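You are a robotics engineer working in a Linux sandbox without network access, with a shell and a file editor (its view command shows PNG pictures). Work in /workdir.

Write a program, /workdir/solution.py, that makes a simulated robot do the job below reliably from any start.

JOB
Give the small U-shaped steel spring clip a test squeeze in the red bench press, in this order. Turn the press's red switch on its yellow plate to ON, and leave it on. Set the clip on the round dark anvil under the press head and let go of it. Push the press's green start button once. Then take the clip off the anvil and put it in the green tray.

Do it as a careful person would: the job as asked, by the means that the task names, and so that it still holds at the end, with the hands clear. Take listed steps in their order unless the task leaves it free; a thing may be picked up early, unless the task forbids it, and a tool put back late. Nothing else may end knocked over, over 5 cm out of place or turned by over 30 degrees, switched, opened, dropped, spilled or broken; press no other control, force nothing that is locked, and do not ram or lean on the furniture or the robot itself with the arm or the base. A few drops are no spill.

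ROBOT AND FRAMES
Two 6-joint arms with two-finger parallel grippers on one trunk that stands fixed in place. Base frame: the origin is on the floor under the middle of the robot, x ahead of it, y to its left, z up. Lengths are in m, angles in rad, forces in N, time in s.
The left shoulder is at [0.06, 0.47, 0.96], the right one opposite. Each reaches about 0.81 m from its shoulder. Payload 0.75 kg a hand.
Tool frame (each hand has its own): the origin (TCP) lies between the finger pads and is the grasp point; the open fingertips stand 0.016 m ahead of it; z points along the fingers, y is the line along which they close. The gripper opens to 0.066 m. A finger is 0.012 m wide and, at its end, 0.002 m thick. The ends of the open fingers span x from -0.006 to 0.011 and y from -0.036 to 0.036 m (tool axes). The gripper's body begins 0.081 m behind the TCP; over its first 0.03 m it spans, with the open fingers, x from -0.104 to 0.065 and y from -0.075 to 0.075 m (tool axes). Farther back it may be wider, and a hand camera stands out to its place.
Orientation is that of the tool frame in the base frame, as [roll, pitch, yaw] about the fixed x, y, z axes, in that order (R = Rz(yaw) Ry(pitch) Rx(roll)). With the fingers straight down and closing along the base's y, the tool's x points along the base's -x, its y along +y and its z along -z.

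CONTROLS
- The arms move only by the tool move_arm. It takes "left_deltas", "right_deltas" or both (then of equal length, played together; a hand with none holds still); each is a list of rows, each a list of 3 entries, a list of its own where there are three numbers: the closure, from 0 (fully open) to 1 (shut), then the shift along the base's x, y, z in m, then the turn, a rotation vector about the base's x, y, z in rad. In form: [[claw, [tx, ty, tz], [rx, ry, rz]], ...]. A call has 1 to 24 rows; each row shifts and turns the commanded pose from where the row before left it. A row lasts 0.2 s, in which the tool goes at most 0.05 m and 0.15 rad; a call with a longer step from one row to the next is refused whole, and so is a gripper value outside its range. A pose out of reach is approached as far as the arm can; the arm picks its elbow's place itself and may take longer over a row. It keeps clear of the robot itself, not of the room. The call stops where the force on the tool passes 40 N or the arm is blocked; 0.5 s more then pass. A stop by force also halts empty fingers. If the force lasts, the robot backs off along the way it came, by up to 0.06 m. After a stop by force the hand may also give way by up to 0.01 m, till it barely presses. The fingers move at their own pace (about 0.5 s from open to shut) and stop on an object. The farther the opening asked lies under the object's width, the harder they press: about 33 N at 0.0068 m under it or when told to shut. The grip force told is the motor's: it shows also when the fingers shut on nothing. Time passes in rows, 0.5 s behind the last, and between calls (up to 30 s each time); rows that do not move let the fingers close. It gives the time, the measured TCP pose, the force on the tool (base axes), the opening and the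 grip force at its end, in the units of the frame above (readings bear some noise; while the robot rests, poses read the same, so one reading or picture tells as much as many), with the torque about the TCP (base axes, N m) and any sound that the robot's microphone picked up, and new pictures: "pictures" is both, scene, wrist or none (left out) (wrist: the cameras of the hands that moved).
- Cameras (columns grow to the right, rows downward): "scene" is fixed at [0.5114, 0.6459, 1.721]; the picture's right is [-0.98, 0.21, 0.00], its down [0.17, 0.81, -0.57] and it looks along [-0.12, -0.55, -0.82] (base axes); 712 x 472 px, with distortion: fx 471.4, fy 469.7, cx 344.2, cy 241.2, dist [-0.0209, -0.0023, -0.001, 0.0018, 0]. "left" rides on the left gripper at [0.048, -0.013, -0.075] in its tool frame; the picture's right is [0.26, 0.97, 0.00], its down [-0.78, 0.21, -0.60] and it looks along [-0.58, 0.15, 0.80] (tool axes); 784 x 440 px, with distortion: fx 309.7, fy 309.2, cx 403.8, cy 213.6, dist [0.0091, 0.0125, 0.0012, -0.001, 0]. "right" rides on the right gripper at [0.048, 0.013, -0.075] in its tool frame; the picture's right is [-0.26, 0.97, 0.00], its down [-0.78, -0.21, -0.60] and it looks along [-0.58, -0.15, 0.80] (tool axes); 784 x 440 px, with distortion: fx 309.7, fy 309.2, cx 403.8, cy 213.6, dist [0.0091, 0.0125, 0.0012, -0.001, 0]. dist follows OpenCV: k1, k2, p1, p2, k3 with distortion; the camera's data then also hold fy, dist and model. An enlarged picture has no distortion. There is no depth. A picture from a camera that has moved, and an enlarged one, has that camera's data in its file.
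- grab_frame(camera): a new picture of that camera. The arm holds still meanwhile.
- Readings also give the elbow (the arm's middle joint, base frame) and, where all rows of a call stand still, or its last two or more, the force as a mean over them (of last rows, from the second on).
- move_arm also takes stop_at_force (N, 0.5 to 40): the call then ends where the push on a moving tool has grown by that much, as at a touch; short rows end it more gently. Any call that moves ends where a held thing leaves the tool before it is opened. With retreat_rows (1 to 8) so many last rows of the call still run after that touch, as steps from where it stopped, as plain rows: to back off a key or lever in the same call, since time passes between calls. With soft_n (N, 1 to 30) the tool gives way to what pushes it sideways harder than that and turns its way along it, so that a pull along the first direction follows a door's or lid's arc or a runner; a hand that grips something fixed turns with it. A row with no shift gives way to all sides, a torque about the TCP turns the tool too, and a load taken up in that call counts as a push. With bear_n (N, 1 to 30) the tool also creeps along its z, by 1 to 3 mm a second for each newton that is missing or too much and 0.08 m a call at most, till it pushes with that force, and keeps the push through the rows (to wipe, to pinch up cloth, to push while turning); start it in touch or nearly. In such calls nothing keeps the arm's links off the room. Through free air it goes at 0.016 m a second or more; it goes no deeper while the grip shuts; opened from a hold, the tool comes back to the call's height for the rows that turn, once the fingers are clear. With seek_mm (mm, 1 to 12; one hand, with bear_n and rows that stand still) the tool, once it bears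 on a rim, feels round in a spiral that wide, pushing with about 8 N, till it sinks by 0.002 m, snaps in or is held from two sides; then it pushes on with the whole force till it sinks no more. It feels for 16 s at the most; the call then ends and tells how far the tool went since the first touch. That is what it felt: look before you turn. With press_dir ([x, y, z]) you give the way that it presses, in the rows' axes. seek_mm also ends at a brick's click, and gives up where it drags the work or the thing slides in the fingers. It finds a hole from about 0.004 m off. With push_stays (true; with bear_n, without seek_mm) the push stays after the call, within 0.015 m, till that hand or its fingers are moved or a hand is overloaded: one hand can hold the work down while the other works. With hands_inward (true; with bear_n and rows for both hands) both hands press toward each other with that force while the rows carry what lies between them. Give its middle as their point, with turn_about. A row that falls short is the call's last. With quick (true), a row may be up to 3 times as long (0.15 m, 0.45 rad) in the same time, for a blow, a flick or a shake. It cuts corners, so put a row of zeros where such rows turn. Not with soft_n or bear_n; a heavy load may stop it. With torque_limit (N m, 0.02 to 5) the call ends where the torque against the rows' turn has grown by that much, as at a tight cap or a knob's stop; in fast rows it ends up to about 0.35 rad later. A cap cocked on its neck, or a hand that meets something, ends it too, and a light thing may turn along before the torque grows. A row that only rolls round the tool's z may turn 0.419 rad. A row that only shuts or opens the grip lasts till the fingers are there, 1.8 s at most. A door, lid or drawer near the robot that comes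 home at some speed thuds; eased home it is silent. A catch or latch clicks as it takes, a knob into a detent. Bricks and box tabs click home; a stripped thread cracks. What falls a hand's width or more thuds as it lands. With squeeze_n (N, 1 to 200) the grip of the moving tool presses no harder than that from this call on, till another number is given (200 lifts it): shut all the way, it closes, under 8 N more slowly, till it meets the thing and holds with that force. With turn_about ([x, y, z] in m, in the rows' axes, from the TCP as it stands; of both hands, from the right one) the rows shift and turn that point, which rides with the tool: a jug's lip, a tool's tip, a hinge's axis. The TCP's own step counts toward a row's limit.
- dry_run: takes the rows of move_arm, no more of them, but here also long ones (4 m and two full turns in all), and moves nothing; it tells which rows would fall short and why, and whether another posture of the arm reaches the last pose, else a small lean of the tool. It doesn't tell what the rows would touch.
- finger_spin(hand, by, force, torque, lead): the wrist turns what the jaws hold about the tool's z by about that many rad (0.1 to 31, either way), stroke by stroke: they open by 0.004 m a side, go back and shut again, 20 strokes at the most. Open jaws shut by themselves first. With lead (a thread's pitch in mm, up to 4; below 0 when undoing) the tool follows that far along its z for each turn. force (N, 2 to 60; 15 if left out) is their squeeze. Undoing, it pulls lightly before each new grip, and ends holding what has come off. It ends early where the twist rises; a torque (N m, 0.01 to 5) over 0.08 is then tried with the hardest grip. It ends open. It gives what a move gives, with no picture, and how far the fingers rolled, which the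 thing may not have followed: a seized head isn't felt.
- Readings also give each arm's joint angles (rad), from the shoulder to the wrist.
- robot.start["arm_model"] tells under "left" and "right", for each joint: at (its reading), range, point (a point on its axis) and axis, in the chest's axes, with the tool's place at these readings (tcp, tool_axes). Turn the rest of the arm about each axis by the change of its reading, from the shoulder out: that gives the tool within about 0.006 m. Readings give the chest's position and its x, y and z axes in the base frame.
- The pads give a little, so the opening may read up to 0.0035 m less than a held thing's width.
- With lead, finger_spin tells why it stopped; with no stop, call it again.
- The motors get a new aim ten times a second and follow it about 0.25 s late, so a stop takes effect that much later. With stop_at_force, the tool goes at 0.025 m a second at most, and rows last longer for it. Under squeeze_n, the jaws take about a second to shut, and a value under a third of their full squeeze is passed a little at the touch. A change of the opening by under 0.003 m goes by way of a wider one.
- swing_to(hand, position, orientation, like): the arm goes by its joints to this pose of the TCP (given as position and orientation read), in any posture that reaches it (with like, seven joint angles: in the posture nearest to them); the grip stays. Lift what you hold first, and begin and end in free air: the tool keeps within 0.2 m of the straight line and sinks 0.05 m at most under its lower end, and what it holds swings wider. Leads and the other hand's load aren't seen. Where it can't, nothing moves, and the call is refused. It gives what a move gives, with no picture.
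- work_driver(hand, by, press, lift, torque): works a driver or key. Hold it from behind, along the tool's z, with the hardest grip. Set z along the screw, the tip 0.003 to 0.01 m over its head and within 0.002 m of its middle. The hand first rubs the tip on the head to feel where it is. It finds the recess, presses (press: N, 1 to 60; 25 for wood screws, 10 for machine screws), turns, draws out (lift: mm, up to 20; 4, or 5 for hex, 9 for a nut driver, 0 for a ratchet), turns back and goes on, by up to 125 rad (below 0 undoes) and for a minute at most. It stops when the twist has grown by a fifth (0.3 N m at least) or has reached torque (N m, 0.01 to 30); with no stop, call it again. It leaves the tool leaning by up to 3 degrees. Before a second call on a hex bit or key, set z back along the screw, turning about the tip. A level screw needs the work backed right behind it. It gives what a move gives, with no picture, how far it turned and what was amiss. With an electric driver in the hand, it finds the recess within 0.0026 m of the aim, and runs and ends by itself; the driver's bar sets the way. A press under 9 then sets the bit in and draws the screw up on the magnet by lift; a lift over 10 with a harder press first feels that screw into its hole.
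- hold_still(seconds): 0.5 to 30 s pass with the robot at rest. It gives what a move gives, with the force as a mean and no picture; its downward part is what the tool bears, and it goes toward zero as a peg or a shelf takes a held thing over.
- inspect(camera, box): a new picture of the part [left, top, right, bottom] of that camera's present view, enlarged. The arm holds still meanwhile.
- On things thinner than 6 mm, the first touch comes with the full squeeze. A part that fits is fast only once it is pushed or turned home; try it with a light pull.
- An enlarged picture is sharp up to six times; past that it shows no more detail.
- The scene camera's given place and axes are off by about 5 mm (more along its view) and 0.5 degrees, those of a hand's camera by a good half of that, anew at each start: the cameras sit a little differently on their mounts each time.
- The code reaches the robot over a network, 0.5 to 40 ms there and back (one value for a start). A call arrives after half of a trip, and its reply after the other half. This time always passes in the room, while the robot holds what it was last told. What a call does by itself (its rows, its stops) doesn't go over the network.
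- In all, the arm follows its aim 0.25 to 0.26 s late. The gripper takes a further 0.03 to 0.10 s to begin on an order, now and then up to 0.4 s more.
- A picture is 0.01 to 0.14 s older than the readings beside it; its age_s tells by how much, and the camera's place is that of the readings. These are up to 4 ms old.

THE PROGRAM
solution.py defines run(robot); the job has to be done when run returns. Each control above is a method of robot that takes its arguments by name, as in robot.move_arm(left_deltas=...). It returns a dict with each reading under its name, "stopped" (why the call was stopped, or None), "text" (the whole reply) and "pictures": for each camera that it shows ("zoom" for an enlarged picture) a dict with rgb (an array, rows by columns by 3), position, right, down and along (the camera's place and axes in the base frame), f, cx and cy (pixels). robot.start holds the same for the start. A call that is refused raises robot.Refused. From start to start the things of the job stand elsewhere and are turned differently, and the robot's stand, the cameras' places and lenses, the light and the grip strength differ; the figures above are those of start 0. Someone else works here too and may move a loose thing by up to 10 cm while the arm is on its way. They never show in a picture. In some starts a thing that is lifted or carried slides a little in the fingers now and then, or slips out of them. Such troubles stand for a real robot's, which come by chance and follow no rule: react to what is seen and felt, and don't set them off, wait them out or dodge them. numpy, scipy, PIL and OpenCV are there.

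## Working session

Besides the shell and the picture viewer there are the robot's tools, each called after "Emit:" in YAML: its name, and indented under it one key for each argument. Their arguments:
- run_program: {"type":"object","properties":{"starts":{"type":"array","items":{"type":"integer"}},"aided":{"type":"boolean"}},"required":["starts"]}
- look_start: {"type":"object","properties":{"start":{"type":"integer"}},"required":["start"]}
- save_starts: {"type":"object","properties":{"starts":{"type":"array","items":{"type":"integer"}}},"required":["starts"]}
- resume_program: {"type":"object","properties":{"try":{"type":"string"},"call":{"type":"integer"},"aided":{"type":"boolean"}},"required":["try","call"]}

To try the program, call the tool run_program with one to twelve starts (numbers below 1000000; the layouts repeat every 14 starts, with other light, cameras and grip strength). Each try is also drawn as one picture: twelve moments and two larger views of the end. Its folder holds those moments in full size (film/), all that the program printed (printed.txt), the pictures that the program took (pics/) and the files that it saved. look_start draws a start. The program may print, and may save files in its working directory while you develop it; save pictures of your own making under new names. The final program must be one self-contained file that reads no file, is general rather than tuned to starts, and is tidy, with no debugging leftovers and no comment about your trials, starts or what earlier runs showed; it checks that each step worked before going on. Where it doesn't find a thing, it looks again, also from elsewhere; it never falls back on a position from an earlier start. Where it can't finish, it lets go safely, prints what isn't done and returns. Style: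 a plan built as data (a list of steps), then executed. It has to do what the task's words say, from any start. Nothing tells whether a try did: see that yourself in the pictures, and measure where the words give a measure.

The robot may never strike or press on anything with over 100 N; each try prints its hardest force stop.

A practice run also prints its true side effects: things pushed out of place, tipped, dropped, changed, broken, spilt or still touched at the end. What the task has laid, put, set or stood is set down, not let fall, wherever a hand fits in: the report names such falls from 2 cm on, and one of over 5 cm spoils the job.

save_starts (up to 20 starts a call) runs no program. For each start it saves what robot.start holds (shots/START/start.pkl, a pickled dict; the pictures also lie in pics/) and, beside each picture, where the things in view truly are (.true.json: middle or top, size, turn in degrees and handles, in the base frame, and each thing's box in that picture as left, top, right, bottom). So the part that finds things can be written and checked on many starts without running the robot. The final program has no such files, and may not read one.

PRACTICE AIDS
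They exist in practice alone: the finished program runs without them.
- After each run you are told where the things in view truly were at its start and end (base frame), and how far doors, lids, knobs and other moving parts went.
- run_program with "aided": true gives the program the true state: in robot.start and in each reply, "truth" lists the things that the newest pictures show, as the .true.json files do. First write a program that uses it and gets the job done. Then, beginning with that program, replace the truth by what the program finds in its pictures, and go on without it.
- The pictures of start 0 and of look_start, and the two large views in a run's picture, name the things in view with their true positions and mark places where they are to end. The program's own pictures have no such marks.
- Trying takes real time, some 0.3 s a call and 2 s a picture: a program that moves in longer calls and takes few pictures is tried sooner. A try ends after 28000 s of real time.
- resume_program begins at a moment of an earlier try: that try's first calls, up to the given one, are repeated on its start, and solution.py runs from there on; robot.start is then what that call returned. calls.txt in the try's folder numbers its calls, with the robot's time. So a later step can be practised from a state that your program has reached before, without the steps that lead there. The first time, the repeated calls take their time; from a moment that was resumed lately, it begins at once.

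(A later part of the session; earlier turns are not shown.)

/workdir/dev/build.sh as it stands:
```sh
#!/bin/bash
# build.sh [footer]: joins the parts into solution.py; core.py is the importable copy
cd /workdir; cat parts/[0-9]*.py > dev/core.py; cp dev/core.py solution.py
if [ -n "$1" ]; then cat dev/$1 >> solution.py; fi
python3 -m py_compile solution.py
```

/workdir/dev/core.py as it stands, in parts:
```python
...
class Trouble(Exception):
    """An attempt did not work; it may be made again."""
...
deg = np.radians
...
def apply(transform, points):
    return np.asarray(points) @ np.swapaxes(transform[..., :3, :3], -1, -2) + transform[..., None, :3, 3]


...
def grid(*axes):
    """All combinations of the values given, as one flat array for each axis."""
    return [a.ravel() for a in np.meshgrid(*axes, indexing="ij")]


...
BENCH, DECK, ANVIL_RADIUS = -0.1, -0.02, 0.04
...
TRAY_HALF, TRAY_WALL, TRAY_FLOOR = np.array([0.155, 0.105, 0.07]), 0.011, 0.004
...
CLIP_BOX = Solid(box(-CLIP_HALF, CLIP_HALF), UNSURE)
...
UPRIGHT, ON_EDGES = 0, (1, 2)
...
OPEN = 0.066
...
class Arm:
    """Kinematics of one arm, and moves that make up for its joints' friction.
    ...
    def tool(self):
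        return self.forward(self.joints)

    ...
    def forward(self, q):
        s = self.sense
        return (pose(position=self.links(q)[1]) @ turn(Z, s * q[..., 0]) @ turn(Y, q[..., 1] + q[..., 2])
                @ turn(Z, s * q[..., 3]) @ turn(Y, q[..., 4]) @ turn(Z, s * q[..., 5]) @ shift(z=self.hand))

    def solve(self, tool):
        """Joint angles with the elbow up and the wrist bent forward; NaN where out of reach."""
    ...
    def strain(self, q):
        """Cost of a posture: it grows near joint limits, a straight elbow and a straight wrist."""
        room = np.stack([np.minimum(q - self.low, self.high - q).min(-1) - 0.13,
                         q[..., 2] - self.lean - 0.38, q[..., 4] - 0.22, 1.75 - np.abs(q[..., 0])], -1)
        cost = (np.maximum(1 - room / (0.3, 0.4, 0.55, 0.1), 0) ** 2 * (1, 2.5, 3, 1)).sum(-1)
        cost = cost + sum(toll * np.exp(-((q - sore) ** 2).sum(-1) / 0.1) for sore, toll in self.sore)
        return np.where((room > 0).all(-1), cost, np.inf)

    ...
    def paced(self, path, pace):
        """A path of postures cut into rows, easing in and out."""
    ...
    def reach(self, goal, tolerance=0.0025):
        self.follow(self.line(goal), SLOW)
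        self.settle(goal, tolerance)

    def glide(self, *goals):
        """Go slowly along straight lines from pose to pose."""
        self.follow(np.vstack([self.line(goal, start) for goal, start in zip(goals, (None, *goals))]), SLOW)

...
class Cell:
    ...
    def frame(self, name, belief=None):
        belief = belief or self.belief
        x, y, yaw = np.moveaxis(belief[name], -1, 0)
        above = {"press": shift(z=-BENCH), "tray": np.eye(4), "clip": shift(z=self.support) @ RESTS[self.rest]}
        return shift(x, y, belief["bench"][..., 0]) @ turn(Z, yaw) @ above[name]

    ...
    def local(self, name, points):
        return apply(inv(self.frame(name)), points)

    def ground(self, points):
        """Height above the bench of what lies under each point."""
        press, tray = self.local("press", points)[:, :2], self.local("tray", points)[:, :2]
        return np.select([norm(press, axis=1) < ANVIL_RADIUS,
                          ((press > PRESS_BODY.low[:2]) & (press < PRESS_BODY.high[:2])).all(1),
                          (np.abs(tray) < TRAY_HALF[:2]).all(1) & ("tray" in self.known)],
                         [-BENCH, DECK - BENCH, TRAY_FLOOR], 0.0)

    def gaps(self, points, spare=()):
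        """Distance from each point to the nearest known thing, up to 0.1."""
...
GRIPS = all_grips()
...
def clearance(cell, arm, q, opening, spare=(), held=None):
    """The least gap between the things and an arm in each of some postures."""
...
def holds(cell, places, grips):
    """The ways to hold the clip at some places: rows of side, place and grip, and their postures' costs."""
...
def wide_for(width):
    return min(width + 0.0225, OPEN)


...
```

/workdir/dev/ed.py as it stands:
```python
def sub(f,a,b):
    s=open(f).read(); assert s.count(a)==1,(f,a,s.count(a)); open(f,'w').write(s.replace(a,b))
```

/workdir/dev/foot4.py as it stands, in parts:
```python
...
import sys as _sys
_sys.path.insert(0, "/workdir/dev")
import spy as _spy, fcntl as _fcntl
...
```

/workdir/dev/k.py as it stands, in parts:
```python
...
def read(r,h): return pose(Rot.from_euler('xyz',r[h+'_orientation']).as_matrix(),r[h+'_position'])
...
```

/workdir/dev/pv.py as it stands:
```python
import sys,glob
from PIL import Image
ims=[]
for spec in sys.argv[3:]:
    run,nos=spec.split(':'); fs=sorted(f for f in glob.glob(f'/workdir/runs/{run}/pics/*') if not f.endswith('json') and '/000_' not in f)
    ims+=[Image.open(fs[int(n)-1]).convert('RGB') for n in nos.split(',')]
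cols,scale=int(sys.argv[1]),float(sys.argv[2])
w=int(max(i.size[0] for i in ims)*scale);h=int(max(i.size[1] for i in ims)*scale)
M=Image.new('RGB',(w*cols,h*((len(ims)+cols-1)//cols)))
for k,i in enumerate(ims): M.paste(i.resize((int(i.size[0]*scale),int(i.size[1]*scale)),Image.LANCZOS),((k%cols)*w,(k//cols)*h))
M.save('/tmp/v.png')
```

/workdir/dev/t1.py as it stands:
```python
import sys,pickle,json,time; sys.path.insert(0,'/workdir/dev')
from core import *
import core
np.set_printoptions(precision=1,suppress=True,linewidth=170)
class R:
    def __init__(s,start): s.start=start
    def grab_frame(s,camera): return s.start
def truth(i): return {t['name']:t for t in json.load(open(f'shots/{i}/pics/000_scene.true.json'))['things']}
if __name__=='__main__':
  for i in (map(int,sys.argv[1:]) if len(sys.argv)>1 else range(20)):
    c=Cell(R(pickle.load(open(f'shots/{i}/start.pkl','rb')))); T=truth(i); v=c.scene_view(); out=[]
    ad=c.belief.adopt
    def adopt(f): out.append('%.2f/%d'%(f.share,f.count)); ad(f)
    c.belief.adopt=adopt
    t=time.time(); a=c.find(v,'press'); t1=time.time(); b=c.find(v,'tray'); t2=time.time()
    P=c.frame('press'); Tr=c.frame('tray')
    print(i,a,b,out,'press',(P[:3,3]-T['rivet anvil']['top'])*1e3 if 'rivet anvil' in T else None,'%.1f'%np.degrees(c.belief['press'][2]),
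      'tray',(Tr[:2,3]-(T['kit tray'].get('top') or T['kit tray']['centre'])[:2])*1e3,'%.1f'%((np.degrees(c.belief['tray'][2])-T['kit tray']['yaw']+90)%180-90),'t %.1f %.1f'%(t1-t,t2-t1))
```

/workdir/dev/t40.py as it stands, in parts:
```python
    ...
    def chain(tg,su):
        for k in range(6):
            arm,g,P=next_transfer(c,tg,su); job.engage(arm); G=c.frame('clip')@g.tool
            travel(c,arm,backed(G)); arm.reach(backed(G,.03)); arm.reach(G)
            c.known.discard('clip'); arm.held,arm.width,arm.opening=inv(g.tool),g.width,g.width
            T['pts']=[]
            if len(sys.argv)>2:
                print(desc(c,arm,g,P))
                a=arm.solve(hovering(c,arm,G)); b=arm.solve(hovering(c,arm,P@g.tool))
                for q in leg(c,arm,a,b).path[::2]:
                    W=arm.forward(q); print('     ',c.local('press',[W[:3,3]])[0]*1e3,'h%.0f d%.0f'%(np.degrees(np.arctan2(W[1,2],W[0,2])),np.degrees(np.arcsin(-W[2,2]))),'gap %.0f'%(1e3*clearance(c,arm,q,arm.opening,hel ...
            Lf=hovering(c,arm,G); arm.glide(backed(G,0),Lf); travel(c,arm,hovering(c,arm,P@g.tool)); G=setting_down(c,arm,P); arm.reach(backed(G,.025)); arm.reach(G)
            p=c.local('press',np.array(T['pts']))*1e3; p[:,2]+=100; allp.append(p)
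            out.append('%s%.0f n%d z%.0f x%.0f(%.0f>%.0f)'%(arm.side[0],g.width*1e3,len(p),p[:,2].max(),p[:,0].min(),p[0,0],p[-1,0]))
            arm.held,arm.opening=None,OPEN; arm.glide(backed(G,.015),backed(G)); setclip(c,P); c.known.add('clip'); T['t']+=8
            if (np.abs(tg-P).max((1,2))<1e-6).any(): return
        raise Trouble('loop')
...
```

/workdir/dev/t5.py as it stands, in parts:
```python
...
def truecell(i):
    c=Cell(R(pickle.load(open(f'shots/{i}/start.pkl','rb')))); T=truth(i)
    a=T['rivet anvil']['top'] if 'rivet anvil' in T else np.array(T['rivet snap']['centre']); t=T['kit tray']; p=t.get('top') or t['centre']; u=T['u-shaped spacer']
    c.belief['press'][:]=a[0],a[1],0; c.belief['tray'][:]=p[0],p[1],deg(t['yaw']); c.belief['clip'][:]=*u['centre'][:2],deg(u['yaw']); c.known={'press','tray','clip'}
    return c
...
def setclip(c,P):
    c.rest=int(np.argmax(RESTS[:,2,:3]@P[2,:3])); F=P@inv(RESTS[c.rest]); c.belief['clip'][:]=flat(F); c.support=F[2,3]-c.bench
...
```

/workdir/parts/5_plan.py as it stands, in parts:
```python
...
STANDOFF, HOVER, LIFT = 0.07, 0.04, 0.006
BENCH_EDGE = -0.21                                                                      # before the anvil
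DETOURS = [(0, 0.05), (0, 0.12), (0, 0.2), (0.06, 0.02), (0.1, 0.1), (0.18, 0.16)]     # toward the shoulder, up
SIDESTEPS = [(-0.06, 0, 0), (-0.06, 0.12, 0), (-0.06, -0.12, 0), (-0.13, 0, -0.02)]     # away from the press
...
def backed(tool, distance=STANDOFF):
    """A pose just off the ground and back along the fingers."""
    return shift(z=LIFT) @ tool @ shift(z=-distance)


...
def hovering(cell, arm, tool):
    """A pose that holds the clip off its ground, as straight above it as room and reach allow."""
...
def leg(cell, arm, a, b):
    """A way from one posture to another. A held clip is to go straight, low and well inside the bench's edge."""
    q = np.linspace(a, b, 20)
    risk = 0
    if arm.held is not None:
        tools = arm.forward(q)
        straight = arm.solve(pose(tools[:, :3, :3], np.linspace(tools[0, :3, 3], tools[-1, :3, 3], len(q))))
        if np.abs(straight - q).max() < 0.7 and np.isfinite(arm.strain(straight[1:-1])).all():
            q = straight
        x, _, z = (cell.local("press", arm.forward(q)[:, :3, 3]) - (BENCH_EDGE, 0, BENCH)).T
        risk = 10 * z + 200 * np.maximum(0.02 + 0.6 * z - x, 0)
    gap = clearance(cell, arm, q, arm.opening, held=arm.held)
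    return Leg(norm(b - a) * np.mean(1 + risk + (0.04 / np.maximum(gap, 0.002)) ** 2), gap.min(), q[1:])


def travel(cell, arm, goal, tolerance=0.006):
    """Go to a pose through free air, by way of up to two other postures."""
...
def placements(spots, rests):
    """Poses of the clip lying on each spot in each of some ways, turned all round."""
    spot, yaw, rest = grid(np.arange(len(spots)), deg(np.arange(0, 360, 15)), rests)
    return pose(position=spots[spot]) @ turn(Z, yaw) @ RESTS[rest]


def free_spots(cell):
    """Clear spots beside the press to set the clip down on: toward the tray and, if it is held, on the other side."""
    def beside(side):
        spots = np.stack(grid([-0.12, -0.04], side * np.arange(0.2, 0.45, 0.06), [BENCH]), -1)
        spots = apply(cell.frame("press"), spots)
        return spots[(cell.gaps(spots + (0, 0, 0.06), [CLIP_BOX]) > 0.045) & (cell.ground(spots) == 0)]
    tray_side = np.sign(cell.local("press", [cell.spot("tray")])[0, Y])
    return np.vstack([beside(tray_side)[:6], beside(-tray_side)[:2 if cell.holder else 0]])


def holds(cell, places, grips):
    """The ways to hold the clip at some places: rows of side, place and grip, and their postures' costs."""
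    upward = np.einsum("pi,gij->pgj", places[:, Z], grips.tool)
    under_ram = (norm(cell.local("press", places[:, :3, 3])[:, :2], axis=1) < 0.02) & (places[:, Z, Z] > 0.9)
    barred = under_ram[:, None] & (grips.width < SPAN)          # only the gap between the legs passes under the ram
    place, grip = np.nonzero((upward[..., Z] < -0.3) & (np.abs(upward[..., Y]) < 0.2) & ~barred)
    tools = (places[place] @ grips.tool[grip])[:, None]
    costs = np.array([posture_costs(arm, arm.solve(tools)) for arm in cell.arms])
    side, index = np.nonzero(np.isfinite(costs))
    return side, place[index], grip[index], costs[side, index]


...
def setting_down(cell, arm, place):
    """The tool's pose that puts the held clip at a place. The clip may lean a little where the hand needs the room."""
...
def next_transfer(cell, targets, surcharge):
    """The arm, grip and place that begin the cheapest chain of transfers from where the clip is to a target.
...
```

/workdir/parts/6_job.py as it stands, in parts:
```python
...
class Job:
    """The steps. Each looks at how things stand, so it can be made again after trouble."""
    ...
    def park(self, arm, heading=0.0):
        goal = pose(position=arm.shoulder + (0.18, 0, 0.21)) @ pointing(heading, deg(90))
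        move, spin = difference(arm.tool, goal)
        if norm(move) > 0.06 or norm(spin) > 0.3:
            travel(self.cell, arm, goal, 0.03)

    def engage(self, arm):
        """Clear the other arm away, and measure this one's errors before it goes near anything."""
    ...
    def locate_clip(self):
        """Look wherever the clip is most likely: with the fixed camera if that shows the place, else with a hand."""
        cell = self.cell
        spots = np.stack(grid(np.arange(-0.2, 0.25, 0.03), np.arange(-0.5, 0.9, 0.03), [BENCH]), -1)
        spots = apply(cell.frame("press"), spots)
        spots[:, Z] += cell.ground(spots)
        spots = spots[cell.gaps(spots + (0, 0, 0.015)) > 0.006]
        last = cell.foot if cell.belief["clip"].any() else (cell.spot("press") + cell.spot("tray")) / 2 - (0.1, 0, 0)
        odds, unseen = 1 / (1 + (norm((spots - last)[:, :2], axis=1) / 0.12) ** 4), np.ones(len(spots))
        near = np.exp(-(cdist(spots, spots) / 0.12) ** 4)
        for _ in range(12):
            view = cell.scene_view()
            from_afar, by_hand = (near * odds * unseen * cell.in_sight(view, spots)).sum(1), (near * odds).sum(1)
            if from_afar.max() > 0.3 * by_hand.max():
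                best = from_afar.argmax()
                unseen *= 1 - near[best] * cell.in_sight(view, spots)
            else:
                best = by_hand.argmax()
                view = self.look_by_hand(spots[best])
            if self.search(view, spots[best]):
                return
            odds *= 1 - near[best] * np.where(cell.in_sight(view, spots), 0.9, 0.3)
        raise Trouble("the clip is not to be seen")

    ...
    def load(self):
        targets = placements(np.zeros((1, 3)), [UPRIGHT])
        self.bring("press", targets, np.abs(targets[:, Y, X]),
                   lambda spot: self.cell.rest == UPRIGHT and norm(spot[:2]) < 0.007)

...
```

View /tmp/v.png

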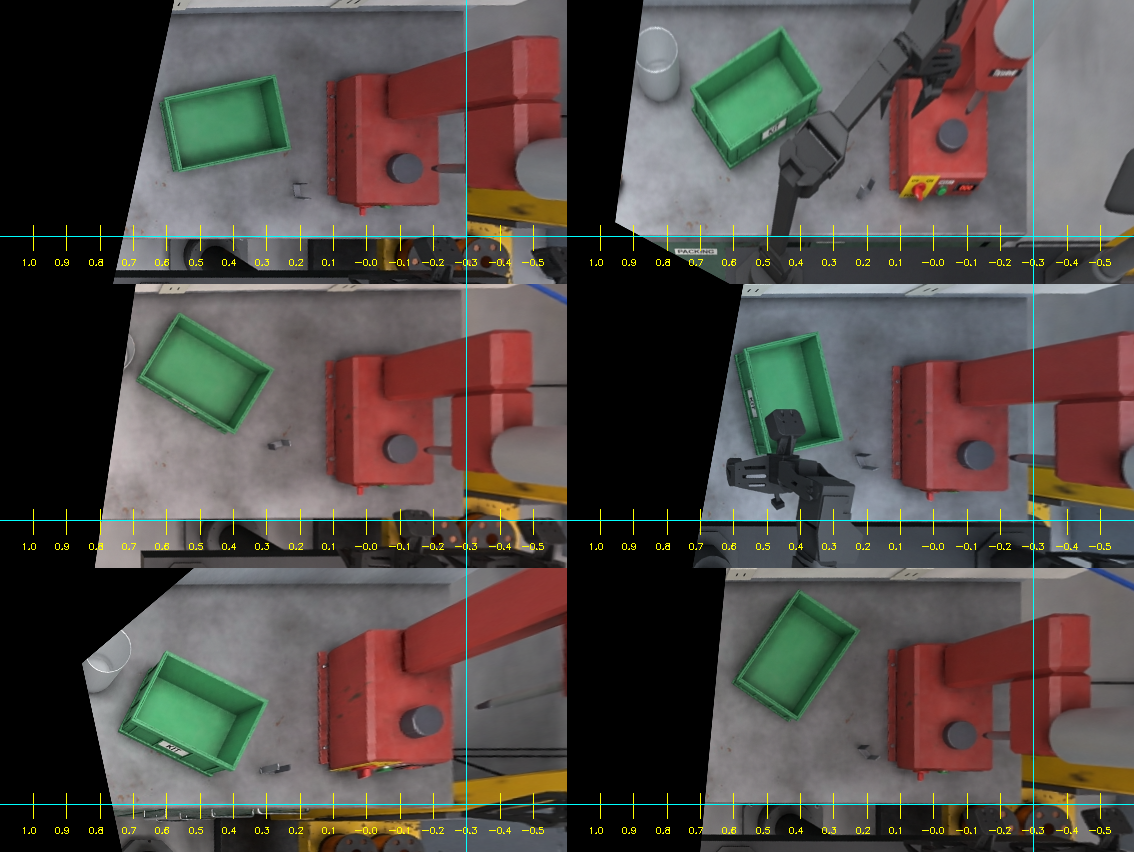

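```bash
cd /workdir; cat > /tmp/e6.py <<'E'
import sys; sys.path.insert(0,'/workdir/dev')
from ed import sub
f='/workdir/parts/5_plan.py'
s=open(f).read(); a=s.index('def free_spots'); b=s.index('def holds')
s=s[:a]+'''def free_spots(cell):
    """Clear spots beside the press, where the clip can be set down and gripped anew."""
    sides = [-0.19] * bool(cell.holder) + [0.2, 0.26, 0.32, 0.38, 0.44]
    spots = apply(cell.frame("press"), np.stack(grid([-0.12, -0.04], sides, [BENCH]), -1))
    gap = cell.gaps(spots + (0, 0, 0.06), [CLIP_BOX])
    return spots[(gap > 0.045) & (cell.ground(spots) == 0)][:len(sides) + 1]


'''+s[b:]
open(f,'w').write(s)
sub(f,'''BENCH_EDGE = -0.21                                                                      # before the anvil
''','''BENCH_CORNER = (-0.21, -0.28, BENCH)                                                    # front right, from the anvil
''')
sub(f,'''        x, _, z = (cell.local("press", arm.forward(q)[:, :3, 3]) - (BENCH_EDGE, 0, BENCH)).T
        risk = 10 * z + 200 * np.maximum(0.02 + 0.6 * z - x, 0)
''','''        x, y, z = (cell.local("press", arm.forward(q)[:, :3, 3]) - BENCH_CORNER).T
        risk = 10 * z + 200 * np.maximum(0.02 + 0.6 * z - np.minimum(x, y), 0)
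''')
sub(f,"well inside the bench's edge.","well inside the bench's edges.")
f='/workdir/parts/6_job.py'
sub(f,"np.arange(-0.5, 0.9, 0.03)","np.arange(-0.26, 0.9, 0.03)")
E
python3 /tmp/e6.py; bash dev/build.sh; python3 dev/lint.py
cat > dev/t43.py <<'E'
# routes of the carried clip from random lying poses all round the press (as after a slip), with ideal arms
from t5 import *
st=pickle.load(open('shots/0/start.pkl','rb'))
T=dict(t=0,pts=[])
def follow(arm,path,pace,touching=False):
    path=np.atleast_2d(path)
    if not np.isfinite(path).all(): raise Trouble('out of reach')
    rows=arm.paced(np.vstack([arm.joints,path]),pace)
    T['t']+=0.2*len(rows)+1; arm.reading=path[-1]
    if arm.held is not None: T['pts']+=list((arm.forward(rows)@arm.held)[:,:3,3])
Arm.follow=follow
rng=np.random.default_rng(int(sys.argv[1]))
for n in range(int(sys.argv[2])):
    job=Job(R(st)); c=job.cell; base=truecell(n%14)
    for k in ('press','tray'): c.belief[k][:]=base.belief[k]
    c.known={'press','tray'}
    while True:
        u=c.belief['press'][:2]+(rng.uniform(-.17,.05),rng.uniform(-.24,.45))
        if c.gaps(np.array([[*u,c.bench+.06]]))[0]>.04 and c.ground(np.array([[*u,c.bench]]))[0]==0: break
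    c.belief['clip'][:]=*u,rng.uniform(-3.14,3.14); c.rest=rng.choice([0,1,2,3,4],p=[.3,.25,.25,.1,.1]); c.known={'press','tray','clip'}; T['t']=0
    out=['%d rest %d at %s'%(n,c.rest,((u-c.belief['press'][:2])*100).round())]
    c.sight_press=lambda v:True; c.hand_view=lambda a:None
    def chain(tg,su):
        for k in range(6):
            arm,g,P=next_transfer(c,tg,su); job.engage(arm); G=c.frame('clip')@g.tool
            travel(c,arm,backed(G)); arm.reach(backed(G,.03)); arm.reach(G)
            c.known.discard('clip'); arm.held,arm.width,arm.opening=inv(g.tool),g.width,g.width
            T['pts']=[]
            Lf=hovering(c,arm,G); arm.glide(backed(G,0),Lf); travel(c,arm,hovering(c,arm,P@g.tool)); G=setting_down(c,arm,P); arm.reach(backed(G,.025)); arm.reach(G)
            x,y,z=(c.local('press',np.array(T['pts']))-BENCH_CORNER).T*1e3; m=np.minimum(x,y)
            out.append('%s%.0f z%.0f m%.0f(%.0f)%s'%(arm.side[0],g.width*1e3,z.max(),m.min(),m[0],'!'*int((m<.5*z).sum()/3)))
            arm.held,arm.opening=None,OPEN; arm.glide(backed(G,.015),backed(G)); setclip(c,P); c.known.add('clip'); T['t']+=8
            if (np.abs(tg-P).max((1,2))<1e-6).any(): return
        raise Trouble('loop')
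    try:
        for arm in c.arms: job.park(arm)
        if n%2: a=placements(np.zeros((1,3)),[UPRIGHT]); chain(c.frame('press')@a,np.abs(a[:,1,0]))
        else: tr=placements(np.stack(grid([-0.08,-.04,0,.04,0.08],[-0.035,0,0.035],[TRAY_FLOOR]),-1),[UPRIGHT]); chain(c.frame('tray')@tr,5*norm(tr[:,:2,3],axis=1))
    except Trouble as e: out.append('TROUBLE '+str(e))
    print(' ; '.join(out),flush=True)
E
(python3 dev/t43.py 1 28 > /tmp/s1.txt & python3 dev/t43.py 2 28 > /tmp/s2.txt; wait); cat /tmp/s1.txt /tmp/s2.txt | cut -c1-130
```

```text
once: ['__getitem__', 'run']
0 rest 4 at [-6. 42.] ; l18 z68 m89(153) ; l18 z171 m90(90)
1 rest 1 at [ -5. -22.] ; r44 z157 m59(59)
2 rest 1 at [-10.  30.] ; l44 z181 m113(113)
3 rest 2 at [-6. 44.] ; l44 z55 m90(147) ; l44 z157 m90(90)
4 rest 0 at [-13.  43.] ; l44 z171 m75(75)
5 rest 4 at [-3. 30.] ; l18 z68 m90(177) ; r44 z157 m90(90)
6 rest 0 at [-16.  12.] ; l44 z171 m49(49)
7 rest 0 at [-3. 35.] ; r44 z157 m147(181)
8 rest 3 at [-6. 28.] ; l18 z154 m101(152)
9 rest 3 at [-2. 30.] ; l18 z68 m87(190) ; r44 z157 m90(90)
10 rest 3 at [-13. -18.] ; r18 z68 m30(82) ; l18 z171 m90(90)
11 rest 2 at [-11. -24.] ; r44 z207 m45(45)
12 rest 4 at [-12.  20.] ; l18 z154 m87(87)
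13 rest 4 at [ -4. -22.] ; r18 z118 m57(57) ; l44 z67 m88(90) ; r44 z157 m90(90)
14 rest 0 at [  1. -20.] ; r44 z167 m36(83)!! ; l44 z171 m90(90)
15 rest 1 at [ -8. -24.] ; r44 z177 m44(44)
16 rest 2 at [-15.  20.] ; l44 z181 m63(63)
17 rest 1 at [ 2. 20.] ; l44 z157 m149(231)
18 rest 2 at [-11. -19.] ; r44 z55 m30(91) ; l44 z171 m90(90)
19 rest 1 at [ -2. -15.] ; TROUBLE there is no way to move the clip on from where it is
20 rest 1 at [-4. 34.] ; l44 z175 m169(169)
21 rest 1 at [-15. -10.] ; r2 z67 m30(64)! ; r44 z157 m90(90)
22 rest 2 at [-10.  16.] ; l44 z78 m80(109) ; l44 z191 m90(90)
23 rest 4 at [ 0. 28.] ; l18 z76 m87(214) ; r44 z157 m90(90)
24 rest 2 at [-12. -15.] ; r44 z105 m76(87) ; l44 z171 m90(90)
25 rest 0 at [-11.  29.] ; r44 z157 m105(105)
26 rest 1 at [-14.  27.] ; r44 z67 m67(67) ; l44 z117 m90(90)
27 rest 4 at [-12.  34.] ; l18 z69 m73(91) ; r44 z157 m90(90)
0 rest 2 at [  1. -18.] ; r44 z155 m58(103) ; l44 z171 m90(90)
1 rest 2 at [-13. -20.] ; r44 z157 m78(78)
2 rest 2 at [-7. 22.] ; l44 z171 m135(135)
3 rest 0 at [ 4. 23.] ; l44 z67 m84(253) ; r44 z157 m90(90)
4 rest 4 at [ 3. 30.] ; l18 z69 m90(236) ; l18 z191 m90(90)
5 rest 0 at [-7. 24.] ; r44 z67 m76(144) ; r44 z157 m90(90)
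6 rest 3 at [-13.  37.] ; l18 z68 m84(84) ; l18 z171 m90(90)
7 rest 1 at [-6. 17.] ; l44 z67 m72(154) ; r44 z157 m90(90)
8 rest 1 at [ 3. 18.] ; l44 z121 m236(236)
9 rest 1 at [-15. -21.] ; r44 z157 m62(62)
10 rest 4 at [ 3. 34.] ; TROUBLE there is no way to move the clip on from where it is
11 rest 0 at [-4. 29.] ; l44 z67 m84(170) ; r44 z157 m90(90)
12 rest 3 at [ -4. -16.] ; r18 z118 m43(118) ; l18 z121 m90(90)
13 rest 4 at [-6. 19.] ; l18 z74 m87(147) ; r44 z157 m90(90)
14 rest 1 at [-0. 16.] ; TROUBLE there is no way to move the clip on from where it is
15 rest 2 at [-16.  -4.] ; l44 z75 m29(49)! ; l44 z177 m90(90)
16 rest 3 at [-17.  -4.] ; l18 z191 m18(43)!!!
17 rest 1 at [-15. -20.] ; r44 z157 m64(64)
18 rest 1 at [-10. -21.] ; r44 z117 m-20(74)!!!!!!! ; l44 z171 m90(90)
19 rest 0 at [ -5. -24.] ; r44 z157 m45(45)
20 rest 0 at [ 3. 42.] ; l44 z171 m182(240)
21 rest 0 at [-5. 29.] ; r44 z157 m128(164)
22 rest 3 at [-7. 22.] ; l18 z191 m140(140)
23 rest 2 at [  0. -20.] ; r44 z155 m30(76)! ; l44 z157 m90(90)
24 rest 1 at [-15.  -6.] ; r44 z55 m30(59) ; l44 z179 m90(90)
25 rest 1 at [-7. 32.] ; l44 z86 m76(138) ; r44 z157 m90(90)
26 rest 0 at [ 4. 18.] ; r2 z67 m76(254) ; l44 z117 m90(90)
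27 rest 2 at [-15. -24.] ; r44 z157 m42(42)!
```

```bash
cd /workdir; printf 'NOWAY1\n' > dev/queue.txt; bash dev/build.sh foot4.py
```

```text
(no output)
```

Emit:
run_program:
  starts: [64,66,102,106,109]
  aided: true

```text
start 64: the program ran to its end; ended at 360 s after 194 calls; force stops 0; side effects: none; picture: runs/032_start64/film.png
truly, at the start (base frame, m): rivet press power switch middle [0.447, -0.005, 0.9], turned to 0.0 degrees (shut 0.0, open 90.0); u-shaped spacer middle [0.46, 0.218, 0.881], turned -1.0 degrees; rivet anvil top [0.56, -0.07, 0.96], turned -90.0 degrees; rivet press start button middle [0.453, -0.075, 0.893], slid to -0.0 (shut 0.0, open 0.004); kit tray top [0.604, 0.487, 0.864], turned -116.0 degrees; rivet snap middle [0.56, -0.07, 1.101], slid to 0.0 (shut 0.0, open 0.054); kit tray middle [0.604, 0.487, 0.895], turned -116.0 degrees
truly, at the end (base frame, m): rivet press power switch middle [0.447, -0.005, 0.9], turned to 90.0 degrees (shut 0.0, open 90.0); u-shaped spacer middle [0.567, 0.109, 0.869], turned -142.0 degrees; rivet anvil top [0.56, -0.07, 0.96], turned -90.0 degrees; rivet press start button middle [0.453, -0.075, 0.893], slid to -0.0 (shut 0.0, open 0.004); kit tray top [0.604, 0.487, 0.864], turned -116.0 degrees
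truly, parts that move: rivet press power switch turns from 0 (shut) to 90 (open) degrees: 0 at the start, 0 to 90 on the way, 90 at the end; rivet press start button slides from 0 (shut) to 4 (open) mm: -0 at the start, -0 to 4 on the way, -0 at the end; rivet snap slides from 0 (shut) to 54 (open) mm: 0 at the start, 0 to 52.3 on the way, 0 at the end; hinge leaves drawer slides from 0 (shut) to 368 (open) mm: 0 at the start, 0 to 0 on the way, 0 at the end; u bolts drawer slides from 0 (shut) to 368 (open) mm: 0 at the start, 0 to 0 on the way, 0 at the end
SCENARIO NOWAY1
Trouble, trying to set the clip on the anvil: made-up trouble.
Trouble, trying to set the clip on the anvil: made-up no way.
Trouble, trying to put the clip in the tray: the clip has slipped.
Trouble, trying to put the clip in the tray: the clip is not where it should be.
Trouble, trying to put the clip in the tray: there is no way to move the clip on from where it is.
Trouble, trying to put the clip in the tray: there is no way to move the clip on from where it is.
Trouble, trying to put the clip in the tray: there is no way to move the clip on from where it is.
Trouble, trying to put the clip in the tray: there is no way to move the clip on from where it is.
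Trouble, trying to put the clip in the tray: there is no way to move the clip on from where it is.
Trouble, trying to put the clip in the tray: there is no way to move the clip on from where it is.
Trouble, trying to put the clip in the tray: there is no way to move the clip on from where it is.
Trouble, trying to put the clip in the tray: there is no way to move the clip on from where it is.
Trouble, trying to put the clip in the tray: there is no way to move the clip on from where it is.
Trouble, trying to put the clip in the tray: there is no way to move the clip on from where it is.
Not done: put the clip in the tray; see that the switch is still ON.

start 66: the program ran to its end; ended at 241 s after 141 calls; force stops 1, the hardest at 40 N; side effects: none; picture: runs/032_start66/film.png
truly, at the start (base frame, m): rivet press power switch middle [0.397, -0.155, 0.9], turned to 0.0 degrees (shut 0.0, open 90.0); u-shaped spacer middle [0.38, 0.179, 0.881], turned -69.0 degrees; rivet anvil top [0.51, -0.22, 0.96], turned -90.0 degrees; rivet press start button middle [0.403, -0.225, 0.893], slid to -0.0 (shut 0.0, open 0.004); kit tray top [0.757, 0.294, 0.864], turned -54.0 degrees; rivet snap middle [0.51, -0.22, 1.101], slid to 0.0 (shut 0.0, open 0.054)
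truly, at the end (base frame, m): rivet press power switch middle [0.397, -0.155, 0.9], turned to 90.0 degrees (shut 0.0, open 90.0); u-shaped spacer middle [0.76, 0.297, 0.885], turned -24.0 degrees; rivet anvil top [0.51, -0.22, 0.96], turned -90.0 degrees; rivet press start button middle [0.403, -0.225, 0.893], slid to -0.0 (shut 0.0, open 0.004); kit tray top [0.757, 0.294, 0.864], turned -54.0 degrees; rivet snap middle [0.51, -0.22, 1.101], slid to 0.0 (shut 0.0, open 0.054)
truly, parts that move: rivet press power switch turns from 0 (shut) to 90 (open) degrees: 0 at the start, 0 to 90 on the way, 90 at the end; rivet press start button slides from 0 (shut) to 4 (open) mm: -0 at the start, -0 to 3.8 on the way, -0 at the end; rivet snap slides from 0 (shut) to 54 (open) mm: 0 at the start, 0 to 52.3 on the way, 0 at the end; hinge leaves drawer slides from 0 (shut) to 368 (open) mm: 0 at the start, 0 to 0 on the way, 0 at the end; u bolts drawer slides from 0 (shut) to 368 (open) mm: 0 at the start, 0 to 0 on the way, 0 at the end
SCENARIO False
Done.

start 102: the program ran to its end; ended at 266 s after 147 calls; force stops 0; side effects: none; picture: runs/032_start102/film.png
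truly, at the start (base frame, m): rivet press power switch middle [0.297, -0.155, 0.9], turned to 0.0 degrees (shut 0.0, open 90.0); u-shaped spacer middle [0.384, 0.006, 0.881], turned 113.0 degrees; rivet anvil top [0.41, -0.22, 0.96], turned -90.0 degrees; rivet press start button middle [0.303, -0.225, 0.893], slid to -0.0 (shut 0.0, open 0.004); kit tray top [0.576, 0.252, 0.864], turned -167.0 degrees; rivet snap middle [0.41, -0.22, 1.101], slid to 0.0 (shut 0.0, open 0.054); oil dip pot middle [0.649, 0.6, 0.905], turned -90.0 degrees; kit tray middle [0.576, 0.252, 0.895], turned -167.0 degrees; paint rag middle [0.323, 0.822, 0.878]; hinge leaves drawer middle [0.388, -0.15, 0.701], slid to 0.0 (shut 0.0, open 0.368)
truly, at the end (base frame, m): rivet press power switch middle [0.297, -0.155, 0.9], turned to 90.0 degrees (shut 0.0, open 90.0); u-shaped spacer middle [0.574, 0.247, 0.885], turned 163.0 degrees; rivet anvil top [0.41, -0.22, 0.96], turned -90.0 degrees; rivet press start button middle [0.303, -0.225, 0.893], slid to -0.0 (shut 0.0, open 0.004); kit tray top [0.576, 0.252, 0.864], turned -167.0 degrees; rivet snap middle [0.41, -0.22, 1.101], slid to 0.0 (shut 0.0, open 0.054)
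truly, parts that move: rivet press power switch turns from 0 (shut) to 90 (open) degrees: 0 at the start, 0 to 90 on the way, 90 at the end; rivet press start button slides from 0 (shut) to 4 (open) mm: -0 at the start, -0 to 4 on the way, -0 at the end; rivet snap slides from 0 (shut) to 54 (open) mm: 0 at the start, 0 to 52.3 on the way, 0 at the end; hinge leaves drawer slides from 0 (shut) to 368 (open) mm: 0 at the start, 0 to 0 on the way, 0 at the end
SCENARIO False
Done.

start 106: the program ran to its end; ended at 201 s after 123 calls; force stops 0; side effects: none; picture: runs/032_start106/film.png
truly, at the start (base frame, m): rivet press power switch middle [0.447, -0.005, 0.9], turned to 0.0 degrees (shut 0.0, open 90.0); u-shaped spacer middle [0.46, 0.218, 0.881], turned -1.0 degrees; rivet anvil top [0.56, -0.07, 0.96], turned -90.0 degrees; rivet press start button middle [0.453, -0.075, 0.893], slid to -0.0 (shut 0.0, open 0.004); kit tray top [0.604, 0.487, 0.864], turned -116.0 degrees; rivet snap middle [0.56, -0.07, 1.101], slid to 0.0 (shut 0.0, open 0.054)
truly, at the end (base frame, m): rivet press power switch middle [0.447, -0.005, 0.9], turned to 90.0 degrees (shut 0.0, open 90.0); u-shaped spacer middle [0.6, 0.488, 0.885], turned -11.0 degrees; rivet anvil top [0.56, -0.07, 0.96], turned -90.0 degrees; rivet press start button middle [0.453, -0.075, 0.893], slid to -0.0 (shut 0.0, open 0.004); kit tray top [0.604, 0.487, 0.864], turned -117.0 degrees
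truly, parts that move: rivet press power switch turns from 0 (shut) to 90 (open) degrees: 0 at the start, 0 to 90 on the way, 90 at the end; rivet press start button slides from 0 (shut) to 4 (open) mm: -0 at the start, -0 to 4 on the way, -0 at the end; rivet snap slides from 0 (shut) to 54 (open) mm: 0 at the start, 0 to 52.3 on the way, 0 at the end; hinge leaves drawer slides from 0 (shut) to 368 (open) mm: 0 at the start, 0 to 0 on the way, 0 at the end; u bolts drawer slides from 0 (shut) to 368 (open) mm: 0 at the start, 0 to 0 on the way, 0 at the end
SCENARIO False
Done.

start 109: the program ran to its end; ended at 233 s after 138 calls; force stops 0; side effects: none; picture: runs/032_start109/film.png
truly, at the start (base frame, m): rivet press power switch middle [0.397, -0.105, 0.9], turned to 0.0 degrees (shut 0.0, open 90.0); u-shaped spacer middle [0.563, 0.146, 0.881], turned -26.0 degrees; rivet anvil top [0.51, -0.17, 0.96], turned -90.0 degrees; rivet press start button middle [0.403, -0.175, 0.893], slid to -0.0 (shut 0.0, open 0.004); kit tray top [0.773, 0.32, 0.864], turned 0.0 degrees; rivet snap middle [0.51, -0.17, 1.101], slid to 0.0 (shut 0.0, open 0.054)
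truly, at the end (base frame, m): rivet press power switch middle [0.397, -0.105, 0.9], turned to 90.0 degrees (shut 0.0, open 90.0); u-shaped spacer middle [0.691, 0.325, 0.885], turned 0.0 degrees; rivet anvil top [0.51, -0.17, 0.96], turned -90.0 degrees; rivet press start button middle [0.403, -0.175, 0.893], slid to -0.0 (shut 0.0, open 0.004); kit tray top [0.773, 0.32, 0.864], turned 0.0 degrees; rivet snap middle [0.51, -0.17, 1.101], slid to 0.0 (shut 0.0, open 0.054)
truly, parts that move: rivet press power switch turns from 0 (shut) to 90 (open) degrees: 0 at the start, 0 to 90 on the way, 90 at the end; rivet press start button slides from 0 (shut) to 4 (open) mm: -0 at the start, -0 to 4 on the way, -0 at the end; rivet snap slides from 0 (shut) to 54 (open) mm: 0 at the start, 0 to 52.3 on the way, 0 at the end; hinge leaves drawer slides from 0 (shut) to 368 (open) mm: 0 at the start, 0 to 0 on the way, 0 at the end; u bolts drawer slides from 0 (shut) to 368 (open) mm: 0 at the start, 0 to 0 on the way, 0 at the end
SCENARIO False
Done.
```

```bash
cd /workdir; grep -E "PLAN|== (p|rec|let|loc)|=====|held|clip #.*True|PRINT|stopped" runs/032_start64/log.txt | cut -c1-190 | grep -A16 "===== put the clip in the tray" | head -24; python3 dev/t37.py 2>/dev/null | grep 032
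cat > dev/t44.py <<'E'
from t5 import *
def report(c):
    P=c.frame('clip')[None]; side,place,grip,cost=holds(c,P,GRIPS); print('holds',len(side))
    for k,g,co in zip(side,grip,cost):
        arm=c.arms[k]; tool=P[0]@GRIPS.tool[g]; q=arm.solve(np.array([tool,backed(tool,.025),backed(tool)]))
        gap=clearance(c,arm,q,wide_for(GRIPS.width[g]),[CLIP_BOX]) if np.isfinite(q).all() else np.full(3,np.nan)
        if np.nanmin(np.r_[gap,1])>-0.006: print(arm.side[0],'w%.0f k%.0f'%(GRIPS.width[g]*1e3,GRIPS.cost[g]),'h%.0f d%.0f'%(np.degrees(np.arctan2(tool[1,2],tool[0,2])),np.degrees(np.arcsin(-tool[2,2]))),'FU'[int(tool[2,0]<0)],'post %.1f'%co,arm.strain(q),gap*1e3)
c=truecell(64%14); c.rest=int(sys.argv[1]); c.belief['clip'][:]=*(c.belief['press'][:2]+np.array(sys.argv[2:4],float)),deg(float(sys.argv[4])); report(c)
E
```

```text
 361 c124 228.3 ===== put the clip in the tray
 367 c125 228.3 PLAN left w44 (0.56,-0.06,0.98) h-75 d25 q[ 39  52  43  57  40 114] -> (0.52,0.19,0.88) h15 d65 q[ 39  32  81 -25  54  67] tot 15.5 t2.9
 367 c125 228.3 == pick
 386 c130 244.0 clip #41 left True q 0.98 0.91 194 rest 0 err [0.  0.3 0. ] yaw -0.2 (true [ 0. -2. 21.] -74.0 tilt 0) t1.2
 392 c132 247.7 clip #42 left True q 1.00 0.94 185 rest 0 err [-0.1  0.2  0. ] yaw -0.2 (true [ 0. -2. 21.] -74.0 tilt 0) t1.3
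 402 c135 256.8 == put
 417 c139 266.2 held #43 True q 0.67 0.91 132 slid [0.6 0.2 0.8] [-0.   4.6  0. ] t0.5
 422 c141 268.8 held #44 True q 0.60 0.84 137 slid [0.1 0.1 0. ] [-0.  -0.5 -0. ] t0.5
 435 c147 277.1 clip #45 left True q 0.74 0.79 192 rest 1 err [2.5 0.7 0. ] yaw 41.5 (true [-41. 260. -91.] 154.0 tilt 90) t1.2
 439 c148 277.1 PLAN left w44 (0.51,0.18,0.87) h15 d45 q[ 46  31  94 -58  46 -80] -> (0.62,0.52,0.89) h63 d45 q[  9  37  78 -51  61  97] tot 2.9 t1.1
 439 c148 277.1 == pick
 452 c152 288.6 clip #47 left True q 0.81 0.81 196 rest 1 err [2.2 1.3 0. ] yaw 41.6 (true [-41. 260. -91.] 154.0 tilt 90) t2.0
 458 c154 292.7 clip #48 left True q 0.70 0.77 190 rest 1 err [2.1 1.4 0. ] yaw 41.9 (true [-41. 260. -91.] 154.0 tilt 90) t1.3
 464 c157 299.0 == put
 467 c158 301.5 PRINT Trouble, trying to put the clip in the tray: the clip has slipped.
 467 c158 301.5 == recover
 468 c159 302.4      move_arm l 2 claw 1.00 w 0.1 F [-7.1  7.9 -3.1] {'stopped': 'stopped in row 2 (left hand): the held thing left the tool; the commanded pose is now the measured one', 'st
 469 c160 304.6 ===== put the clip in the tray
 471 c161 304.6 == locate_clip
 509 c174 320.8 clip #60 left True q 0.73 0.78 194 rest 2 err [-0.   0.7  0. ] yaw 104.4 (true [-56. 177. -91.] -64.0 tilt 90) t3.9
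 514 c175 320.8 clip #61 left True q 1.01 0.92 195 rest 2 err [2.1 0.4 0. ] yaw 104.5 (true [-56. 177. -91.] -64.0 tilt 90) t1.2
 519 c175 320.8 PLAN left w2 (0.48,0.11,0.88) h40 d85 q[ 42  46  54  -5  79 -97] -> (0.42,0.30,0.88) h75 d85 q[ 27  17 104  -6  60 -75] tot 31.6 t5.2
 519 c175 320.8 == pick
 532 c177 336.2 clip #62 left True q 0.50 0.67 186 rest 2 err [-1.2  1.1  0. ] yaw 104.6 (true [-56. 177. -91.] -64.0 tilt 90) t0.7
032_start64  put w44 (0.51,0.18,0.87) h15 d45 slipped tool [-45. 261.  10.] landed [-56. 177. -91.] tilt 90 dist 85
```

```bash
cd /workdir; grep -n "PLAN left w2" runs/032_start64/log.txt | cut -d: -f1 | head -1 | (read n; sed -n "$n,$((n+32))p" runs/032_start64/log.txt | cut -c1-180); grep -E "PLAN" runs/032_start64/log.txt | cut -c1-190 | head -4
```

```text
 519 c175 320.8 PLAN left w2 (0.48,0.11,0.88) h40 d85 q[ 42  46  54  -5  79 -97] -> (0.42,0.30,0.88) h75 d85 q[ 27  17 104  -6  60 -75] tot 31.6 t5.2
 519 c175 320.8 == pick
 520 c175 320.8 travel left (0.48,0.11,0.95) h40 d85 q[ 42  44  43  -5  93 -98]
 529 c176 336.2      move_arm l 20 claw 0.00 w 65.7 F [-21.9  19.   -7.2] 
 529 c176 336.2   settled [-3.8  2.9  1. ] [ 1.1  2.2 -0.5]
 531 c177 336.2 press #62 True ['0.81/104'] moved [1.1 1.9 2.1] [ 0.1 -0.2  0.1] dq [ 1.3  0.3 -0.4 -2.7 -0.3  1.2] lens [ 1.4  4.  -0.6] t0.0
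 532 c177 336.2 clip #62 left True q 0.50 0.67 186 rest 2 err [-1.2  1.1  0. ] yaw 104.6 (true [-56. 177. -91.] -64.0 tilt 90) t0.7
 534 c178 339.1      move_arm l 7 claw 0.00 w 65.7 F [ 5.6 -6.5  5.8] 
 534 c178 339.1   settled [ 1.4 -0.   2.1] [0.1 0.2 0. ]
 536 c179 339.1 press #63 True ['0.65/69'] moved [ 0.2  0.3 -0.3] [ 0.  0. -0.] dq [ 1.3  0.3 -0.4 -2.7 -0.4  1.1] lens [ 1.4  4.1 -0.5] t0.5
 538 c179 339.1 clip #63 left False q -0.14 0.27 113 rest 2  t1.4
 538 c179 339.1 PRINT Trouble, trying to put the clip in the tray: the clip is not where it should be.
 538 c179 339.1 == recover
 542 c180 343.9      move_arm l 12 claw 0.00 w 65.7 F [-21.7  20.6  -8.7] 
 542 c180 343.9 ===== put the clip in the tray
 543 c181 343.9 tray [603.6 487.5  63.4] ['0.97/137'] t1.5
 543 c181 343.9 == locate_clip
 549 c183 343.9 clip #66 None True q 0.88 0.90 176 rest 2 err [-2.2  3.9  0. ] yaw -170.6 (true [  7. 179. -91.] -142.0 tilt 90) t2.7
 553 c184 343.9 clip #67 None True q 0.85 0.88 177 rest 2 err [-2.1  3.5  0. ] yaw -170.5 (true [  7. 179. -91.] -142.0 tilt 90) t1.3
 553 c184 343.9 == let_go
 553 c184 343.9 PRINT Trouble, trying to put the clip in the tray: there is no way to move the clip on from where it is.
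 553 c184 343.9 == recover
 553 c184 343.9 ===== put the clip in the tray
 556 c185 343.9 tray [603.6 487.6  63.5] ['0.96/137'] t2.5
 557 c185 343.9 == let_go
 557 c185 343.9 PRINT Trouble, trying to put the clip in the tray: there is no way to move the clip on from where it is.
 557 c185 343.9 == recover
 557 c185 343.9 ===== put the clip in the tray
 559 c186 343.9 tray [603.5 487.6  63.5] ['0.97/137'] t2.1
 559 c186 343.9 == let_go
 559 c186 343.9 PRINT Trouble, trying to put the clip in the tray: there is no way to move the clip on from where it is.
 559 c186 343.9 == recover
 559 c186 343.9 ===== put the clip in the tray
  54 c22   30.9 PLAN left w44 (0.46,0.22,0.90) h179 d85 q[31 30 77  3 77 29] -> (0.44,0.13,0.90) h-150 d85 q[40 36 67  5 79 69] tot 5.7 t0.6
  98 c40   57.5 PLAN right w44 (0.43,0.13,0.90) h31 d25 q[ 67  52  61 -79  33  94] -> (0.55,-0.07,1.00) h-1 d25 q[ 52  34  73 -72  49  92] tot 2.5 t0.3
 169 c67  101.5 PLAN right w44 (0.43,-0.28,0.88) h60 d35 q[  10   12  134  100   40 -137] -> (0.43,0.12,0.88) h30 d35 q[ 66  54  55 -56  35  72] tot 19.1 t0.4
 240 c87  143.2 PLAN left w44 (0.44,0.13,0.88) h-150 d65 q[  33   45   58   22   89 -120] -> (0.56,-0.06,0.98) h-75 d25 q[ 38  53  43  57  41 113] tot 5.7 t0.4
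```

```bash
cd /workdir; python3 dev/t44.py 2 -0.056 0.177 -64 | head -30; python3 dev/pv.py 2 0.8 032_start64:59,61,62,63,64,65 2>&1 | tail -2
```

```text
holds 59
l w44 k0 h-64 d35 U post 1.1 [0.8 0.7 0.5] [ 4.3 24.7 50.5]
l w44 k0 h-64 d45 U post 1.1 [0.9 0.7 0.5] [ 3.8 27.5 59.3]
l w44 k0 h-64 d45 F post 1.2 [1.  0.8 0.5] [ 3.8 27.5 59.3]
l w44 k0 h-64 d55 U post 0.4 [0.3 0.2 0. ] [ 3.6 30.1 62. ]
l w44 k0 h-64 d55 F post 0.6 [0.4 0.2 0.1] [ 3.6 30.1 62. ]
l w44 k0 h-64 d65 U post 0.0 [0. 0. 0.] [ 3.6 32.3 62. ]
l w44 k0 h-64 d65 F post 0.3 [0. 0. 0.] [ 3.6 32.3 62. ]
l w44 k0 h-64 d75 U post 0.0 [0. 0. 0.] [ 4.  34.1 62. ]
l w44 k0 h-64 d75 F post 0.3 [0. 0. 0.] [ 4.  34.1 62. ]
l w44 k0 h-64 d85 U post 0.0 [0.  0.1 0.6] [ 4.6 33.6 41.9]
l w44 k0 h-64 d85 F post 0.4 [0.  0.1 0.3] [ 4.6 35.5 57.3]
l w44 k0 h116 d85 U post 2.5 [2.2 inf inf] [nan nan nan]
l w44 k1 h-64 d35 U post 1.1 [0.8 0.7 0.5] [ 6.6 26.9 52.8]
l w44 k1 h-64 d45 U post 1.1 [0.9 0.7 0.4] [ 6.6 30.3 62. ]
l w44 k1 h-64 d45 F post 1.1 [0.9 0.8 0.5] [ 6.6 30.3 62. ]
l w44 k1 h-64 d55 U post 0.3 [0.3 0.1 0. ] [ 6.9 33.3 62. ]
l w44 k1 h-64 d55 F post 0.6 [0.3 0.2 0. ] [ 6.9 33.3 62. ]
l w44 k1 h-64 d65 U post 0.0 [0. 0. 0.] [ 7.3 35.9 62. ]
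l w44 k1 h-64 d65 F post 0.3 [0. 0. 0.] [ 7.3 35.9 62. ]
l w44 k1 h-64 d75 U post 0.0 [0. 0. 0.] [ 7.8 38.  62. ]
l w44 k1 h-64 d75 F post 0.3 [0. 0. 0.] [ 7.8 38.  62. ]
l w44 k1 h-64 d85 U post 0.2 [0.2 0.4 1.3] [ 8.6 29.1 34.1]
l w44 k1 h-64 d85 F post 0.5 [0.1 0.2 0.8] [ 8.6 31.4 52.4]
l w2 k4 h-64 d35 U post 1.0 [0.6 0.5 0.3] [ 4.3 24.7 50.5]
l w2 k4 h-64 d45 U post 0.9 [0.7 0.5 0.3] [ 3.8 27.5 59.3]
l w2 k4 h-64 d45 F post 0.9 [0.7 0.6 0.3] [ 3.8 27.5 48.1]
l w2 k4 h-64 d55 U post 0.3 [0.2 0.1 0. ] [ 3.6 30.1 62. ]
l w2 k4 h-64 d55 F post 0.5 [0.2 0.1 0. ] [ 3.6 30.1 62. ]
l w2 k4 h-64 d65 U post 0.0 [0. 0. 0.] [ 3.6 32.3 62. ]
```

```bash
cd /workdir; python3 dev/t44.py 2 -0.056 0.177 40.5 | head -30; echo; python3 dev/t44.py 2 0.007 0.179 47.5 | head
```

```text
holds 82
l w44 k0 h40 d75 U post 0.6 [0.5 0.8 2.4] [-5.9 -2.2 16.3]
l w44 k0 h40 d85 U post 0.9 [0.8 1.5 inf] [ 0.7  4.1 25.8]
l w44 k0 h40 d85 F post 0.9 [0.7 1.4 inf] [-1.2  3.9 25.3]
l w44 k0 h-140 d85 F post 1.6 [1.5 2.7 inf] [nan nan nan]
l w44 k0 h-140 d85 U post 1.5 [1.4 2.5 inf] [nan nan nan]
l w44 k0 h-140 d75 F post 2.9 [2.8 inf inf] [nan nan nan]
l w44 k0 h-140 d75 U post 2.7 [2.5 inf inf] [nan nan nan]
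l w44 k1 h40 d75 U post 0.7 [0.5 1.  inf] [-2.9  1.7 22.2]
l w44 k1 h40 d75 F post 0.6 [0.5 0.9 inf] [-3.7  1.  21.7]
l w44 k1 h40 d85 U post 1.1 [1.  1.8 inf] [ 5.7 10.1 32.2]
l w44 k1 h40 d85 F post 1.0 [0.9 1.6 inf] [ 3.8  8.8 31.6]
l w44 k1 h-140 d85 F post 2.0 [1.9 inf inf] [nan nan nan]
l w44 k1 h-140 d85 U post 1.8 [1.7 inf inf] [nan nan nan]
l w2 k4 h40 d65 U post 0.1 [0.  0.  0.1] [-1.2 14.  27.4]
l w2 k4 h40 d65 F post 0.1 [0.  0.  0.1] [-3.8 12.1 26.1]
l w2 k4 h40 d75 U post 0.1 [0.  0.  0.3] [ 4.  23.8 41.1]
l w2 k4 h40 d75 F post 0.1 [0.  0.  0.3] [ 4.  21.8 39.8]
l w2 k4 h40 d85 U post 0.1 [0.  0.1 0.7] [ 4.6 32.5 52.7]
l w2 k4 h40 d85 F post 0.1 [0.  0.1 0.6] [ 4.6 30.5 51.8]
l w2 k4 h-140 d85 F post 0.2 [0.1 0.3 1.5] [ 4.6 35.5 62. ]
l w2 k4 h-140 d85 U post 0.2 [0.1 0.3 1.4] [ 4.6 35.5 62. ]
l w2 k4 h-140 d75 F post 0.4 [0.4 0.9 inf] [ 4.  34.1 62. ]
l w2 k4 h-140 d75 U post 0.5 [0.3 0.8 inf] [ 4.  34.1 62. ]
l w2 k4 h40 d65 U post 2.8 [2.7 inf inf] [nan nan nan]
l w2 k4 h40 d65 F post 2.7 [2.6 inf inf] [nan nan nan]

holds 0
```

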